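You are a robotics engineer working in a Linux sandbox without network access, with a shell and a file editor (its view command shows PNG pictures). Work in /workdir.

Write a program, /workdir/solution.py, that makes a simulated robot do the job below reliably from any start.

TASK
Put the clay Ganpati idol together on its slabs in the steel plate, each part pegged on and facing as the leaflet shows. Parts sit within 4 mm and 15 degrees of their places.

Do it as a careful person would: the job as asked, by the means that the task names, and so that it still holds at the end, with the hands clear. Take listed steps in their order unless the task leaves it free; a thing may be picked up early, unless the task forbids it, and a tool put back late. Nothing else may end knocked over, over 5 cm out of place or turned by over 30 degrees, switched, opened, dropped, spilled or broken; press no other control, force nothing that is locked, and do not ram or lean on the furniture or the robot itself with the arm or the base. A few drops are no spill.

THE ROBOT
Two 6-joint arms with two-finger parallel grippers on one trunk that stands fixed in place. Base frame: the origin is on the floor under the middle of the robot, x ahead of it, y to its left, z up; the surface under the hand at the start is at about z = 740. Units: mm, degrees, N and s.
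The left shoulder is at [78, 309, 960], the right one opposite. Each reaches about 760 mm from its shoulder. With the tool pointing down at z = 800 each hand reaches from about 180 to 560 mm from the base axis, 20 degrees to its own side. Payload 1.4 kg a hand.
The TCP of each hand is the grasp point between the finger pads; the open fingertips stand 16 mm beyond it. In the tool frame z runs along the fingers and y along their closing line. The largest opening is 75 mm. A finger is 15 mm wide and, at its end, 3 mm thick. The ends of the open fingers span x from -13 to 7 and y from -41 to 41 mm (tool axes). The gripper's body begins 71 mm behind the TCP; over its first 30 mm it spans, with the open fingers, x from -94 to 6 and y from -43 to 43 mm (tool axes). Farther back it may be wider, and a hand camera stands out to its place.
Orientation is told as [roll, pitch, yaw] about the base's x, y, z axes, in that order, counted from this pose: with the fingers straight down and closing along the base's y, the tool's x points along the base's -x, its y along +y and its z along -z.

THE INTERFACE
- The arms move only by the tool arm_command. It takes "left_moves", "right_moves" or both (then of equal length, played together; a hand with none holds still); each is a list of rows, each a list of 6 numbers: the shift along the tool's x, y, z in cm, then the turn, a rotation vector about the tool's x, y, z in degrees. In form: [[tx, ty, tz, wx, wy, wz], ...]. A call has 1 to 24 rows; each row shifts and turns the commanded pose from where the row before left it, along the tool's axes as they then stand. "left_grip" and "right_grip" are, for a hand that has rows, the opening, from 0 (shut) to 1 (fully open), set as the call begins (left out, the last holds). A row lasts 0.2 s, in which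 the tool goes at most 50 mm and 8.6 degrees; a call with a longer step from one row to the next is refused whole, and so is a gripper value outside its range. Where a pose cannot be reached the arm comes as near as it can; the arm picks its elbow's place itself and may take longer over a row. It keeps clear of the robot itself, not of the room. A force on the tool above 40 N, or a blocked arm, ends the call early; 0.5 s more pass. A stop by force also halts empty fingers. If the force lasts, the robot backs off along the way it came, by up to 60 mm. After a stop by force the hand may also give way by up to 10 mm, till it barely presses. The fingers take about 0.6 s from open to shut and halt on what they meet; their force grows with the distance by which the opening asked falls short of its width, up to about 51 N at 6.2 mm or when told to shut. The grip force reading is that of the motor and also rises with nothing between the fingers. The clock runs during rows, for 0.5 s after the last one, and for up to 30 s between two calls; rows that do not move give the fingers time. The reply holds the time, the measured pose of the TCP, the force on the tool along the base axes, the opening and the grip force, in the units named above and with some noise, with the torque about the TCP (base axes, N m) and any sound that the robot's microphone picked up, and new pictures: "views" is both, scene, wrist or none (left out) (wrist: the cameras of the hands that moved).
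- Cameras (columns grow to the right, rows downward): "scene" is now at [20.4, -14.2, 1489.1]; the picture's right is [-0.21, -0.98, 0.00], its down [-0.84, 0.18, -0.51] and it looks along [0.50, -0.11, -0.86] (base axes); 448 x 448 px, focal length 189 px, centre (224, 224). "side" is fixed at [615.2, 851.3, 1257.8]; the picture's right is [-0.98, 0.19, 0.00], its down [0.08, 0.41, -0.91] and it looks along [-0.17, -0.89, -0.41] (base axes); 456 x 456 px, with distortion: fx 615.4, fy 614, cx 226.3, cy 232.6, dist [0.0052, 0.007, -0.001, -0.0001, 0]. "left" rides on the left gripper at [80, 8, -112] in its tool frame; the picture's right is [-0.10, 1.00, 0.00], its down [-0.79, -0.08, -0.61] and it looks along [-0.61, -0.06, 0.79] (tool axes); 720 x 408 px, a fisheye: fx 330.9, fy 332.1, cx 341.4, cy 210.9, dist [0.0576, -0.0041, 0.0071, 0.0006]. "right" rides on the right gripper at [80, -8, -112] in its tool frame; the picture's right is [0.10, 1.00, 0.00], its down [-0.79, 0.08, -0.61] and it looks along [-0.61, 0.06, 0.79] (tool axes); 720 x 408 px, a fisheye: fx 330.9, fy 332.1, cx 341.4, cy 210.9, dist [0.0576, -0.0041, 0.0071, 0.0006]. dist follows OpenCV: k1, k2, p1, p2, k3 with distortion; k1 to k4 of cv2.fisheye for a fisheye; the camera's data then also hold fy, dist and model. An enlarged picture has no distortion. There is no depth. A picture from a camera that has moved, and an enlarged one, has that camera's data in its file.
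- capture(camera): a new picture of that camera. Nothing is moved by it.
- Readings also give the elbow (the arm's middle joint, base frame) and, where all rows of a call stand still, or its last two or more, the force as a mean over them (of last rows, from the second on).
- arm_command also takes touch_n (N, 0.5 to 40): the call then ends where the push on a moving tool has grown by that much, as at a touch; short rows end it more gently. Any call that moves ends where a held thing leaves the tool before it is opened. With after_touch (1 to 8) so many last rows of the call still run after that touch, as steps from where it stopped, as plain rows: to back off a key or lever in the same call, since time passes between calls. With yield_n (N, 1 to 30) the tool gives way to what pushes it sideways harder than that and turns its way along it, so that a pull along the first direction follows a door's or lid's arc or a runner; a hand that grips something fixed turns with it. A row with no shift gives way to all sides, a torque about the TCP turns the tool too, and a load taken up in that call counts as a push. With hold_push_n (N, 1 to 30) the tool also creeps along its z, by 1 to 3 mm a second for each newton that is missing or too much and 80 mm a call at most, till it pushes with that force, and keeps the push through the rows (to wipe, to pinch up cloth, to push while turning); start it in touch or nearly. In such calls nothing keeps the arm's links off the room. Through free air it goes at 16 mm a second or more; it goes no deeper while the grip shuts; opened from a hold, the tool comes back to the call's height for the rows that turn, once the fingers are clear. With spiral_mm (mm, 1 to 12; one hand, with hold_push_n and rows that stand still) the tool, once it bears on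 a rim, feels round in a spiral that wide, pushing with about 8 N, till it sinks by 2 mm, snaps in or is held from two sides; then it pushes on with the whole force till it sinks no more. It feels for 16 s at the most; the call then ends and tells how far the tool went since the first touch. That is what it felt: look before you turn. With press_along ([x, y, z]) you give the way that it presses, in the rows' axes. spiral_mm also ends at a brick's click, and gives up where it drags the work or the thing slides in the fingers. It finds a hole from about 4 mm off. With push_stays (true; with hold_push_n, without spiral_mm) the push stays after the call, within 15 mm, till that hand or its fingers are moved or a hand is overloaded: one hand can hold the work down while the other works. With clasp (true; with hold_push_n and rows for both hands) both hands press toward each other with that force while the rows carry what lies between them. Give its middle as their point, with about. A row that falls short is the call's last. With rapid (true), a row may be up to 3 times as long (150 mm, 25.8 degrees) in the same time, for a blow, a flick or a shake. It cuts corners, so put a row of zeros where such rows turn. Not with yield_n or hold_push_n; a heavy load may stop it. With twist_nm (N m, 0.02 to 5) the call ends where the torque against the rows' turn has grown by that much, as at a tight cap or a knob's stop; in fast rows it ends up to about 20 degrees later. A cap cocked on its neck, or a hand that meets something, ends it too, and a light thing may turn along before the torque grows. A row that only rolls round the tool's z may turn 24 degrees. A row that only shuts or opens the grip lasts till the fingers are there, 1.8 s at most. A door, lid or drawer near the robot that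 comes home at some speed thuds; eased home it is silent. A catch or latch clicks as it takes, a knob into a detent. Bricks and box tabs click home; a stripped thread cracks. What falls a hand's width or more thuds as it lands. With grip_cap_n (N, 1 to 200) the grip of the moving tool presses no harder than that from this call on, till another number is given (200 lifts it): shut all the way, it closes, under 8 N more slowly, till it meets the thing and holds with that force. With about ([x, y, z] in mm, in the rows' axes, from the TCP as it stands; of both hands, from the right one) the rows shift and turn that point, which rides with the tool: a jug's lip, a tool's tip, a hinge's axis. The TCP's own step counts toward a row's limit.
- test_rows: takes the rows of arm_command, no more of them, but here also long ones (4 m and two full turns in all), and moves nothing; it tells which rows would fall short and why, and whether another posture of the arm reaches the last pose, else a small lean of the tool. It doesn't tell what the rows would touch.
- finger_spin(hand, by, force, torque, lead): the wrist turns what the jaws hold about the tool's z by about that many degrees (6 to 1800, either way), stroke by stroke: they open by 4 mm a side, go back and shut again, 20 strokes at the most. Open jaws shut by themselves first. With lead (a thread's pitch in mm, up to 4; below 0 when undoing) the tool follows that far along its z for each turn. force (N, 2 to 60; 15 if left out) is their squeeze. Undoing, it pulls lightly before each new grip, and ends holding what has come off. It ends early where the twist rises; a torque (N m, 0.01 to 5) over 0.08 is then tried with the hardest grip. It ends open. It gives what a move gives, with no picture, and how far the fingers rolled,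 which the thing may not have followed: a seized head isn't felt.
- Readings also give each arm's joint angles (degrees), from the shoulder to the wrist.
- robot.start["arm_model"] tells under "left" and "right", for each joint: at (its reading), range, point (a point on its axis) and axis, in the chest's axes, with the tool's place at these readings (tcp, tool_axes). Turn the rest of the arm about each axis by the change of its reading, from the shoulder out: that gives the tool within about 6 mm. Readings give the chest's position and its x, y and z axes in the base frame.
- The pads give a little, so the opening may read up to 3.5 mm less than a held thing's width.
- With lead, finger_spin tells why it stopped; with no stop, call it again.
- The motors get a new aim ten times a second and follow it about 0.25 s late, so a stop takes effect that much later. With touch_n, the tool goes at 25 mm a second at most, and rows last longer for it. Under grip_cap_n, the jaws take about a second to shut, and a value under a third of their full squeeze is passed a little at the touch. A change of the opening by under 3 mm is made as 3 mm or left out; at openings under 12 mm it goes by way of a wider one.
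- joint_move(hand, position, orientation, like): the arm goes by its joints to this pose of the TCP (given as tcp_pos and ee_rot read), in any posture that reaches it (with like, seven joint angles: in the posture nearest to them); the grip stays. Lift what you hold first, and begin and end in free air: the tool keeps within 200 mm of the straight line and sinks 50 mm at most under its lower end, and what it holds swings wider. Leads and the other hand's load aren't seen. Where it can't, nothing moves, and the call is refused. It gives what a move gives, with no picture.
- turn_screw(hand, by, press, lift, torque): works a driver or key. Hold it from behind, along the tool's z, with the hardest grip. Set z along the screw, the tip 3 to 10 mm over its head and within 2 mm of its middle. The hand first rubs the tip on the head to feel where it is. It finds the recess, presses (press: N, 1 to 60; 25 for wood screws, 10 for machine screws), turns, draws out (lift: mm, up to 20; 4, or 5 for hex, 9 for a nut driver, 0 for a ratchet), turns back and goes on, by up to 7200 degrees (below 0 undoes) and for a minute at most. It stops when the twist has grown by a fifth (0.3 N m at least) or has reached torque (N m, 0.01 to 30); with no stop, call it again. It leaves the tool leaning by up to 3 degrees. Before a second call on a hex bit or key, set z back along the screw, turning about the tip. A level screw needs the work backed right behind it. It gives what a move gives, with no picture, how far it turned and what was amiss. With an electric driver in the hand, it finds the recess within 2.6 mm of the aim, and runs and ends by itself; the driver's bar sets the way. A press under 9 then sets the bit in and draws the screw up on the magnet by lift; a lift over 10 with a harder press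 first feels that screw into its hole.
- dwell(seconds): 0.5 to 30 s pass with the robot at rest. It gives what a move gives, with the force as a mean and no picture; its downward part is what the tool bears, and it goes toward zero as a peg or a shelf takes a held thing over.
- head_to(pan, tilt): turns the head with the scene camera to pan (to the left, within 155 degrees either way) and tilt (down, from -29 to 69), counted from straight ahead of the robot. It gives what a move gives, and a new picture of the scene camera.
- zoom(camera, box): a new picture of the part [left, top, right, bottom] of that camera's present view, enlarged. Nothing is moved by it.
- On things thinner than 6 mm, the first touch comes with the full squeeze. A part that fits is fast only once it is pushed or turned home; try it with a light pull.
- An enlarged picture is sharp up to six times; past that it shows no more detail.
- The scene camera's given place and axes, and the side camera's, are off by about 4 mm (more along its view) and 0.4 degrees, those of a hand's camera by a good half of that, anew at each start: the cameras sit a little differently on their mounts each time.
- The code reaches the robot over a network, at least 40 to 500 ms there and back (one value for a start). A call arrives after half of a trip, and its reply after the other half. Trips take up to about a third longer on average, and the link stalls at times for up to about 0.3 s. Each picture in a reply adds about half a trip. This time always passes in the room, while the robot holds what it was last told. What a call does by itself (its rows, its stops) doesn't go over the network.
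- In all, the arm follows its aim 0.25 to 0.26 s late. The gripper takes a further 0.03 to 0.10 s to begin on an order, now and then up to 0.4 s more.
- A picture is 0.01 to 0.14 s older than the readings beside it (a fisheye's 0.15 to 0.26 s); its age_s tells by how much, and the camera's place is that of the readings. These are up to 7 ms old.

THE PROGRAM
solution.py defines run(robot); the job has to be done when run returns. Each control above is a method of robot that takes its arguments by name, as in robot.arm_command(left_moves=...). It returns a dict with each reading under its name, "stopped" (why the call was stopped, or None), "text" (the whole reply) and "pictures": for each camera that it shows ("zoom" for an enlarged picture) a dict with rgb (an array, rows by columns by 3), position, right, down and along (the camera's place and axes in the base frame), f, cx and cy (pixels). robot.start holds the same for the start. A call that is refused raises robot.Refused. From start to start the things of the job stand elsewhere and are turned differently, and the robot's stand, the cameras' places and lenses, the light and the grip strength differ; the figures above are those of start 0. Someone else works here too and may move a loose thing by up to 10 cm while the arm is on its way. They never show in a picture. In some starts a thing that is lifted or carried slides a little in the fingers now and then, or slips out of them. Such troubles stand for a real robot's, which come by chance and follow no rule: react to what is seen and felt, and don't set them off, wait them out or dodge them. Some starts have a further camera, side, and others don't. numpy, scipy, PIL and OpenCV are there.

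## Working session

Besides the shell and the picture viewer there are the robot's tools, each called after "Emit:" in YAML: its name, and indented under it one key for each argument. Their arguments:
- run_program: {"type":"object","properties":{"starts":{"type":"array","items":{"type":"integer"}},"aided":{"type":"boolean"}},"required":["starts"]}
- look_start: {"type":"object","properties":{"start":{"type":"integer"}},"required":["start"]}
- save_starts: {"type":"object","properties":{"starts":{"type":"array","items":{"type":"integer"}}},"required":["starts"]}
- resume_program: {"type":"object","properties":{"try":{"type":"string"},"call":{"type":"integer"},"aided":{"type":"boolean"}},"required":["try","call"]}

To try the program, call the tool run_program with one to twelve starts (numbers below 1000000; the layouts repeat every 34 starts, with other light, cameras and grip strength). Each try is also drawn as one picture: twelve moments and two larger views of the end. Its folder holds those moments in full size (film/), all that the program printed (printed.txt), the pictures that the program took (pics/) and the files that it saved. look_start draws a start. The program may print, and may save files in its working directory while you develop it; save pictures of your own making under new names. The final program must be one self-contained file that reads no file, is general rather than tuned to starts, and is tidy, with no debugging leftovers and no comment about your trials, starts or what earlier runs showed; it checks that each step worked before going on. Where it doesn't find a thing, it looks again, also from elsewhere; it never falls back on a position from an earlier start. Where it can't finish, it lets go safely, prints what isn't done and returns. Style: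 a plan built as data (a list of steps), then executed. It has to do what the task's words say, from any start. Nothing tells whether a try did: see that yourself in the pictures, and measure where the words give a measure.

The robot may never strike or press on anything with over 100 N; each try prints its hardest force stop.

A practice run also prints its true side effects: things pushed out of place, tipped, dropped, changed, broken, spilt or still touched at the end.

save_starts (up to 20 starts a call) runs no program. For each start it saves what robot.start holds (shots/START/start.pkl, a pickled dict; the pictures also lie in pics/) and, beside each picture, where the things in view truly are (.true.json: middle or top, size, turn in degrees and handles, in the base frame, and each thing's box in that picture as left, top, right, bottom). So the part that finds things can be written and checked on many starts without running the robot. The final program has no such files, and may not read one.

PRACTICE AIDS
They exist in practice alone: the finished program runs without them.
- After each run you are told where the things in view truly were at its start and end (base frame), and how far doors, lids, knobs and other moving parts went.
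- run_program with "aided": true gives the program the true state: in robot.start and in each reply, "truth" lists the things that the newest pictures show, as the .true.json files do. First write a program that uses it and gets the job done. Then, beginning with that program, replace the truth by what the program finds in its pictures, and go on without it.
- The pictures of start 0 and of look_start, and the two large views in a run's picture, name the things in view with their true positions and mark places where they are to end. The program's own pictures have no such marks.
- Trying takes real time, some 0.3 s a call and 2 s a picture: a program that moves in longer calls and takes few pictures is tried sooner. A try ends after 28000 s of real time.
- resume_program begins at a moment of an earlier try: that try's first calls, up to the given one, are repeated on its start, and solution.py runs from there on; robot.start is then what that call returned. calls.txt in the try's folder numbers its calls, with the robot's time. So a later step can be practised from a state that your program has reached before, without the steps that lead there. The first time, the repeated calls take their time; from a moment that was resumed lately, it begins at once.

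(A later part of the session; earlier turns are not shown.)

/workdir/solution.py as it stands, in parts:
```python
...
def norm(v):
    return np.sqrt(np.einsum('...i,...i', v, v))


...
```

View /workdir/tmp/ends_a.png

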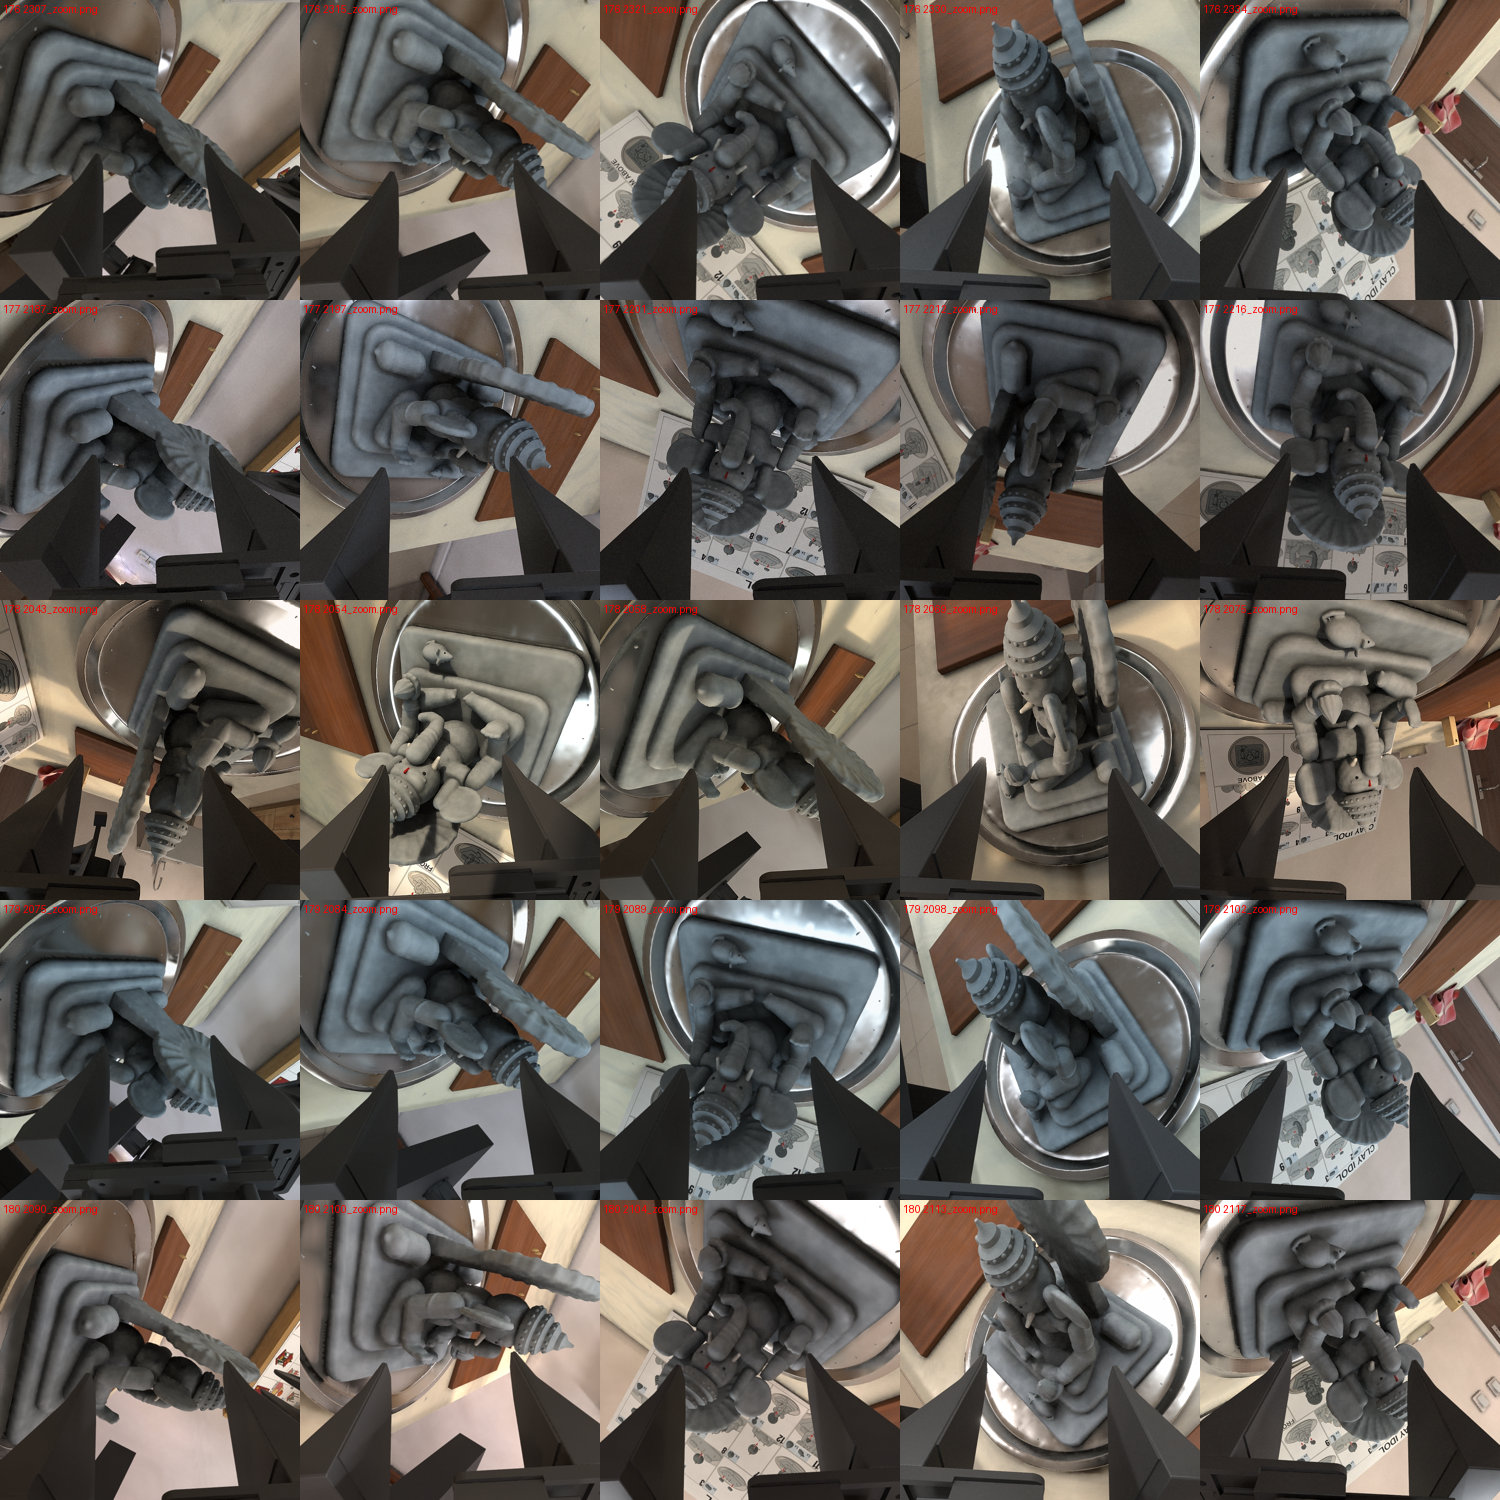

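View /workdir/tmp/ends_b.png

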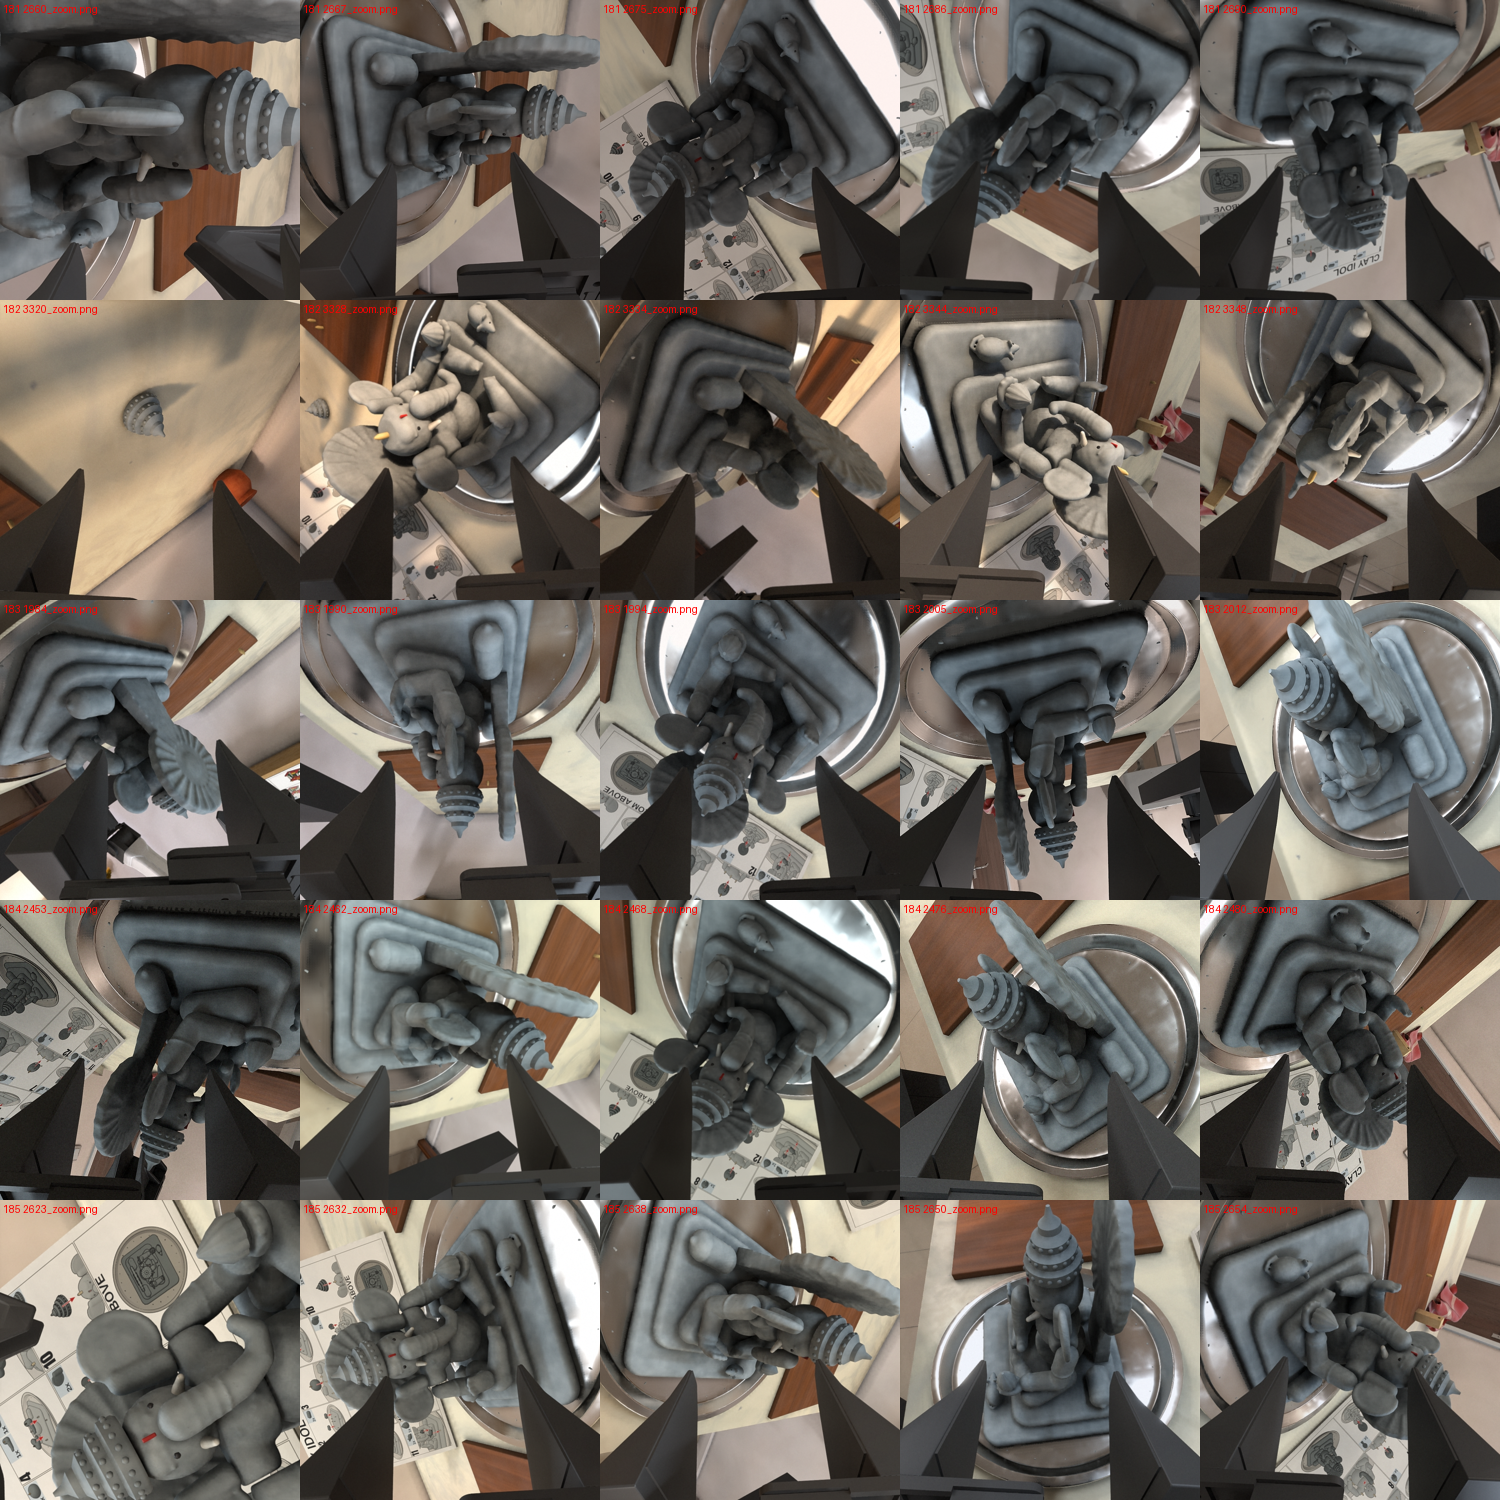

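```bash
cd /workdir && cat > tmp/meas.py <<'E'
import numpy as np
names='base belly chest rleg barm bolster ear lleg oarm bolster ear head trunk crown modak mouse'.split()
D={
176:"433 -140 760 -90;445 -140 795 -90;445 -140 831 -89;422 -102 784 -89;425 -86 814 -91;478 -84 778 89;448 -187 861 -88;421 -178 784 -91;415 -193 814 -89;479 -196 778 91;447 -93 861 90;443 -140 866 -86;421 -151 835 -86;446 -140 901 0;386 -191 810 0;363 -176 764 -94",
177:"481 -247 760 -90;493 -247 795 -90;493 -247 831 -92;470 -210 784 -90;473 -195 814 -89;527 -191 778 89;494 -294 861 -91;470 -285 784 -90;464 -299 814 -92;526 -303 778 90;496 -200 860 92;491 -247 866 -89;468 -257 835 -88;494 -247 901 0;435 -297 810 0;411 -283 764 -89",
178:"510 -90 760 -89;522 -90 795 -90;522 -90 831 -90;498 -52 784 -89;501 -37 814 -90;554 -33 778 -89;524 -43 860 94;500 -128 784 -91;494 -143 814 -91;556 -145 778 92;525 -137 860 -89;520 -90 866 -92;497 -99 835 -90;523 -90 901 0;465 -141 810 0;440 -128 764 -85",
179:"433 -140 760 -90;445 -140 795 -94;445 -140 831 -90;421 -103 784 -90;424 -88 814 -90;478 -196 778 -92;447 -187 860 -90;422 -177 784 -90;416 -193 814 -90;478 -84 778 90;448 -93 860 89;443 -140 866 -93;420 -148 835 -91;445 -140 901 0;388 -191 810 0;363 -177 764 -92",
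180:"409 -252 760 -90;420 -252 795 -88;421 -252 831 -89;397 -214 784 -90;401 -198 814 -90;454 -196 778 -90;423 -299 860 -90;397 -289 784 -91;391 -304 814 -92;453 -308 778 90;423 -205 860 87;419 -252 866 -90;395 -261 835 -90;421 -252 901 0;362 -302 810 0;338 -288 764 -89",
181:"476 -238 760 -90;488 -238 795 -87;488 -238 831 -89;464 -200 784 -89;467 -184 814 -90;522 -294 778 91;490 -191 860 89;465 -276 784 -91;459 -291 814 -89;521 -182 778 -89;489 -285 860 -94;486 -238 866 -90;463 -247 835 -91;488 -238 901 0;431 -290 810 0;406 -275 764 -89",
183:"422 -149 760 -91;434 -150 795 -93;435 -149 831 -90;412 -111 784 -90;415 -96 814 -91;467 -206 778 90;436 -196 860 -90;410 -187 784 -92;404 -202 814 -90;469 -94 778 90;437 -102 860 89;433 -149 866 -89;410 -159 835 -91;435 -149 901 0;375 -201 810 0;352 -185 764 -91",
184:"417 -181 760 -89;429 -180 795 -91;429 -180 831 -88;404 -144 784 -89;407 -129 814 -88;460 -124 778 92;433 -227 860 -89;406 -219 784 -88;401 -233 814 -91;463 -236 778 92;430 -133 860 92;427 -180 866 -87;404 -190 835 -88;430 -180 901 0;372 -232 810 0;347 -220 764 -87",
185:"489 -80 760 -89;500 -80 795 -89;500 -80 831 -89;476 -42 784 -87;479 -28 814 -89;532 -23 778 -89;501 -33 860 92;478 -118 784 -88;473 -133 814 -89;535 -135 778 -89;503 -127 860 -89;498 -80 866 -89;475 -89 835 -89;500 -80 901 0;444 -132 810 0;419 -118 764 -91"}
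N=dict(belly=(12,0,35),chest=(12,0,71),rleg=(-11,38,24),lleg=(-11,-38,24),barm=(-8,53,54),oarm=(-18,-53,54),bolster=(45,56,18),ear=(14,47,100),head=(10,0,106),trunk=(-14,-9,75),crown=(12,0,141),modak=(-47,-52,50),mouse=(-71,-36,4))
for s,t in D.items():
    A=np.array([[float(x) for x in r.split()] for r in t.split(';')]); b=A[0]; a=np.radians(-(b[3]+90))
    R=np.array([[np.cos(a),-np.sin(a),0],[np.sin(a),np.cos(a),0],[0,0,1]]); worst=(0,'');wa=(0,'')
    for n,r in zip(names[1:],A[1:]):
        p=R@(r[:3]-b[:3]); g=np.array(N[n],float); want=b[3]
        if n in('bolster','ear'): g[1]*=np.sign(p[1])
        if n=='ear' and p[1]>0: want+=180
        per=180 if n=='bolster' else 360
        worst=max(worst,(round(float(np.linalg.norm(p-g)),1),n))
        if n not in('crown','modak'): wa=max(wa,(abs((r[3]-want+per/2)%per-per/2),n))
    print(s,worst,wa)
E
python tmp/meas.py; cmp solution.py runs/031_start176/solution.py && echo same; grep -n -i -E "open\(|np\.load|pickle|truth|imwrite|\.save\(|# dev|TODO|debug|trial|layout|earlier run|start [0-9]" solution.py | cut -c1-160 | head -20; grep -n "print(" solution.py | cut -c1-160; grep -n "^def run" -A30 solution.py | cut -c1-140; grep -n "^PLAN" -A32 solution.py | cut -c1-140
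```

```text
176 (2.8, 'trunk') (np.float64(4.0), 'trunk')
177 (2.2, 'modak') (np.float64(2.0), 'trunk')
178 (2.1, 'modak') (np.float64(4.0), 'mouse')
179 (2.2, 'modak') (np.float64(4.0), 'belly')
180 (2.0, 'modak') (np.float64(3.0), 'ear')
181 (2.0, 'modak') (np.float64(4.0), 'ear')
183 (2.5, 'trunk') (np.float64(2.0), 'head')
184 (2.1, 'modak') (np.float64(2.0), 'oarm')
185 (1.4, 'rleg') (np.float64(2.0), 'rleg')
same
3197:            print(f'{name}: {trouble}')
3284:                    print(f'{step.name}: it does not sit as it should')
3305:    print('Not done: ' + ', '.join(job.undone()) if job.undone() else 'The idol is put together.')
3293:def run(robot):
3294-    job = Job(robot)
3295-    if job.prepare():
3296-        for _ in range(3):
3297-            job.assemble()
3298-            with job.caught('checking the idol'):
3299-                job.audit(list(job.room.seated))
3300-                if len(job.room.seated) > len(PLAN):
3301-                    break
3302-    for arm in job.rig.arms:
3303-        with job.caught('taking the hands away'):
3304-            job.rig.step_aside(arm)
3305-    print('Not done: ' + ', '.join(job.undone()) if job.undone() else 'The idol is put together.')
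3306-
3307-
3308-# ======================================================================== the U-Net's weights, as packed 64ths
3309-
3310-WEIGHTS = """
3311-{Wp48S^xk9=GL@E0stWa2mk;8*bgHU;SGG6(*OVfzrWKmf-TVQcO~7nq*i6XgXAiv4y)-$=7pY?MpR)dPJZGjbu7A+kpO2B%KwlA&f97AkjW{P*)*BhzR=WT
3312-%=;1FO?VPXaK&RIsCAb*-8B>DsgfusWXk=4o>FNP2B@hT2>s_6k`raAXjU(cSk^ks2-~KTE4kqce$-c{&&gKVc{X$9dut@L%O#qtQFG5`PMhLA)k+V!g{5aI
3313-mIn4D2+j#aMM{NWMlE1t@U!RKxM~x6>x0BG+brYxA8EQ?pk)0tplyBlZB$5M5@nWLl)0ewc$JwzoF6n88G}PivG(XW@z;qgQ>jd_f)~vHbV!ib*v9W8RH;f$
3314-v#?6ZpqFd_oK~_P%&Kbcs(9m;3u^VFnT3HfWC>o-FzmNhc?f;Yg8Q*H8n26|Ok1!)shk|&C#Y@=->3LV<GZP?i>)HA%w|UdCD$e>8FFSu82x2LRi3CwW!O+0
3315-GKec*vwuNTi1jNU>|5W!fYkL$GZrF&<rSW}_t<@BF?$)_vl{$~v#X(0tDl_upx;}$+VbtcebIvn>3x>m1*HPdWFa8U3hb$?1deRn!C~>hPwqpa(E3}Oo30<@
3316-T-d=TCfTi?#cuP*X$wJ|RFsa0Dm%DYqy6kYUBC<x_^b2im7q@OHK5y*E})TzwD*-9OeYAmlvY)nAa|@R-q=&I@MV)~!PTT&yc*k##;=PO?aqh;7tQTIHG)`8
3317-+6@*-(u;Y!b9F%4KYltb@T-<eybH!m$-Tq%QJ&#_fMt5yXF@<jA2MULU8m#P8_8%eqgP!YgTye3-J5NPd-#hTS67Q^NK7*AWZSL}F1B&J%jG9<LANtocFr8<
3318-LL2lxSYc`W(Fabw{TGTr490rPj9^7ZUG4C{q8)C&bCJ1{!c@4nl}x)Y)gfTUBptbm6UQQCkK_5qw}u2VW^Irass^+EozePmMXRlSXU?~jr^w<!U}4crGMfAp
3319-H1PJ-t&gvwyXV-iMr@b>k%+dd)%Da@=bwg@+)~*lJz^ah<nl^`b`Xc=49A5;j!Vvv&i!KVglO;6g6CuiP1xD|(I4uQT#E28W|ESl$Mi<fy=Lr=A78~;@;8%}
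3320-8&I!<=p5MEg0nV?LRSk%2pidnuih+@!z$E#r$hvMfs6<YsEJMD#gfMd#A{a5zJtnGW}H>-6OFcb-@BdTTl~R1XVK8lTTeYz5tB7-qZ{r^%81p9Gx`Iok(?eo
3321-3h(h>eHO;Y&}tnoS&hSDcp-vC=BGAg0p7t&cAxh8@TPx@2)}y^fvJV<GDe6)#0{oYW%yUGrGL|y{0-A02e52#08D#y@aWu~E5t>=c@lKWlo6v^6X)Gpa^l}!
3322-@+wkSQ=wVCu}tFX0=QUQd4?b959TFaGhFbUbIjAtJ%Ee{xB}C3pdx<5sxNEXXUwczx(G*Sd#Ck%G<SqY_l^V%bYeW%j&$6$0yu;XA|LWjM2V<nQ^Uykcq5$7
3323-s6!K1mfeH0fp_A+(lRh6+M5&zGrf+-J%dsgxe|2k)<ai+3^l^@*J6^hR=mKcrNdQrr?~rKOL}CP`8~M1^?6*Jzz2uB@ywgI+hb?@+GS23(SmdKn;0o$+jtc!
690:PLAN = [
691-    Step('right bolster', BOLSTER, 'slabs', (-56.4, 43.7, 27.0), 11.0),
692-    Step('left bolster', BOLSTER, 'slabs', (56.4, 43.7, 27.0), 11.0),
693-    Step('belly', BELLY, 'slabs', (0, 10.4, 27.0), 11.4),
694-    Step('right leg', RIGHT_LEG, 'slabs', (-52.4, -25.9, 27.0), 11.6),
695-    Step('left leg', LEFT_LEG, 'slabs', (52.4, -25.9, 27.0), 11.6),
696-    Step('mouse', MOUSE, 'slabs', (40.4, -72.3, 14.8), 8.6),
697-    Step('chest', CHEST, 'belly', (0, 0, 15.0), 12.5),
698-    Step('blessing arm', BLESSING_ARM, 'right leg', (-14.2, -0.1, 7.1), 10.0),
699-    Step('open-handed arm', OPEN_ARM, 'left leg', (14.2, -0.1, 7.1), 10.0),
700-    Step('head', HEAD, 'chest', (0, -0.5, 8.9), 12.4),
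701-    Step('trunk', TRUNK, 'head', (0, -19.4, -10.9), 15.5),
702-    Step('right ear', EAR, 'chest', (-32.2, 1.5, 8.9), 12.4, 180),
703-    Step('left ear', EAR, 'chest', (32.2, 1.5, 8.9), 12.4),
704-    Step('crown', CROWN, 'head', (0, 2.1, 15.0), 11.0),
705-    Step('modak', MODAK, 'open-handed arm', (1.5, -30.7, -15.2), 10.0),
706-    Step('halo', HALO, 'slabs', (0, 53.7, 27.0), 11.3),
707-]
708-STEPS = {step.name: step for step in PLAN}
709-
710-
711-# ======================================================================== clay and its outlines in a picture
712-
713-LAYERS = ((4, 16), (16, 16), (16, 24), (24, 24), (24, 32), (32, 32), (32, 32), (32, 32), (32, 32), (32, 24), (24, 16),
714-          (16, 16), (16, 5))
715-
716-
717-@functools.cache
718-def filters():
719-    numbers = np.frombuffer(lzma.decompress(base64.b85decode(''.join(WEIGHTS.split()))), np.int8) / np.float32(64)
720-    pieces = np.split(numbers, np.cumsum([n for ins, outs in LAYERS for n in (9 * ins * outs, outs)]))
721-    return [(w.reshape(3, len(b), -1), b[:, None, None]) for w, b in zip(pieces[:-1:2], pieces[1::2])]
722-
```

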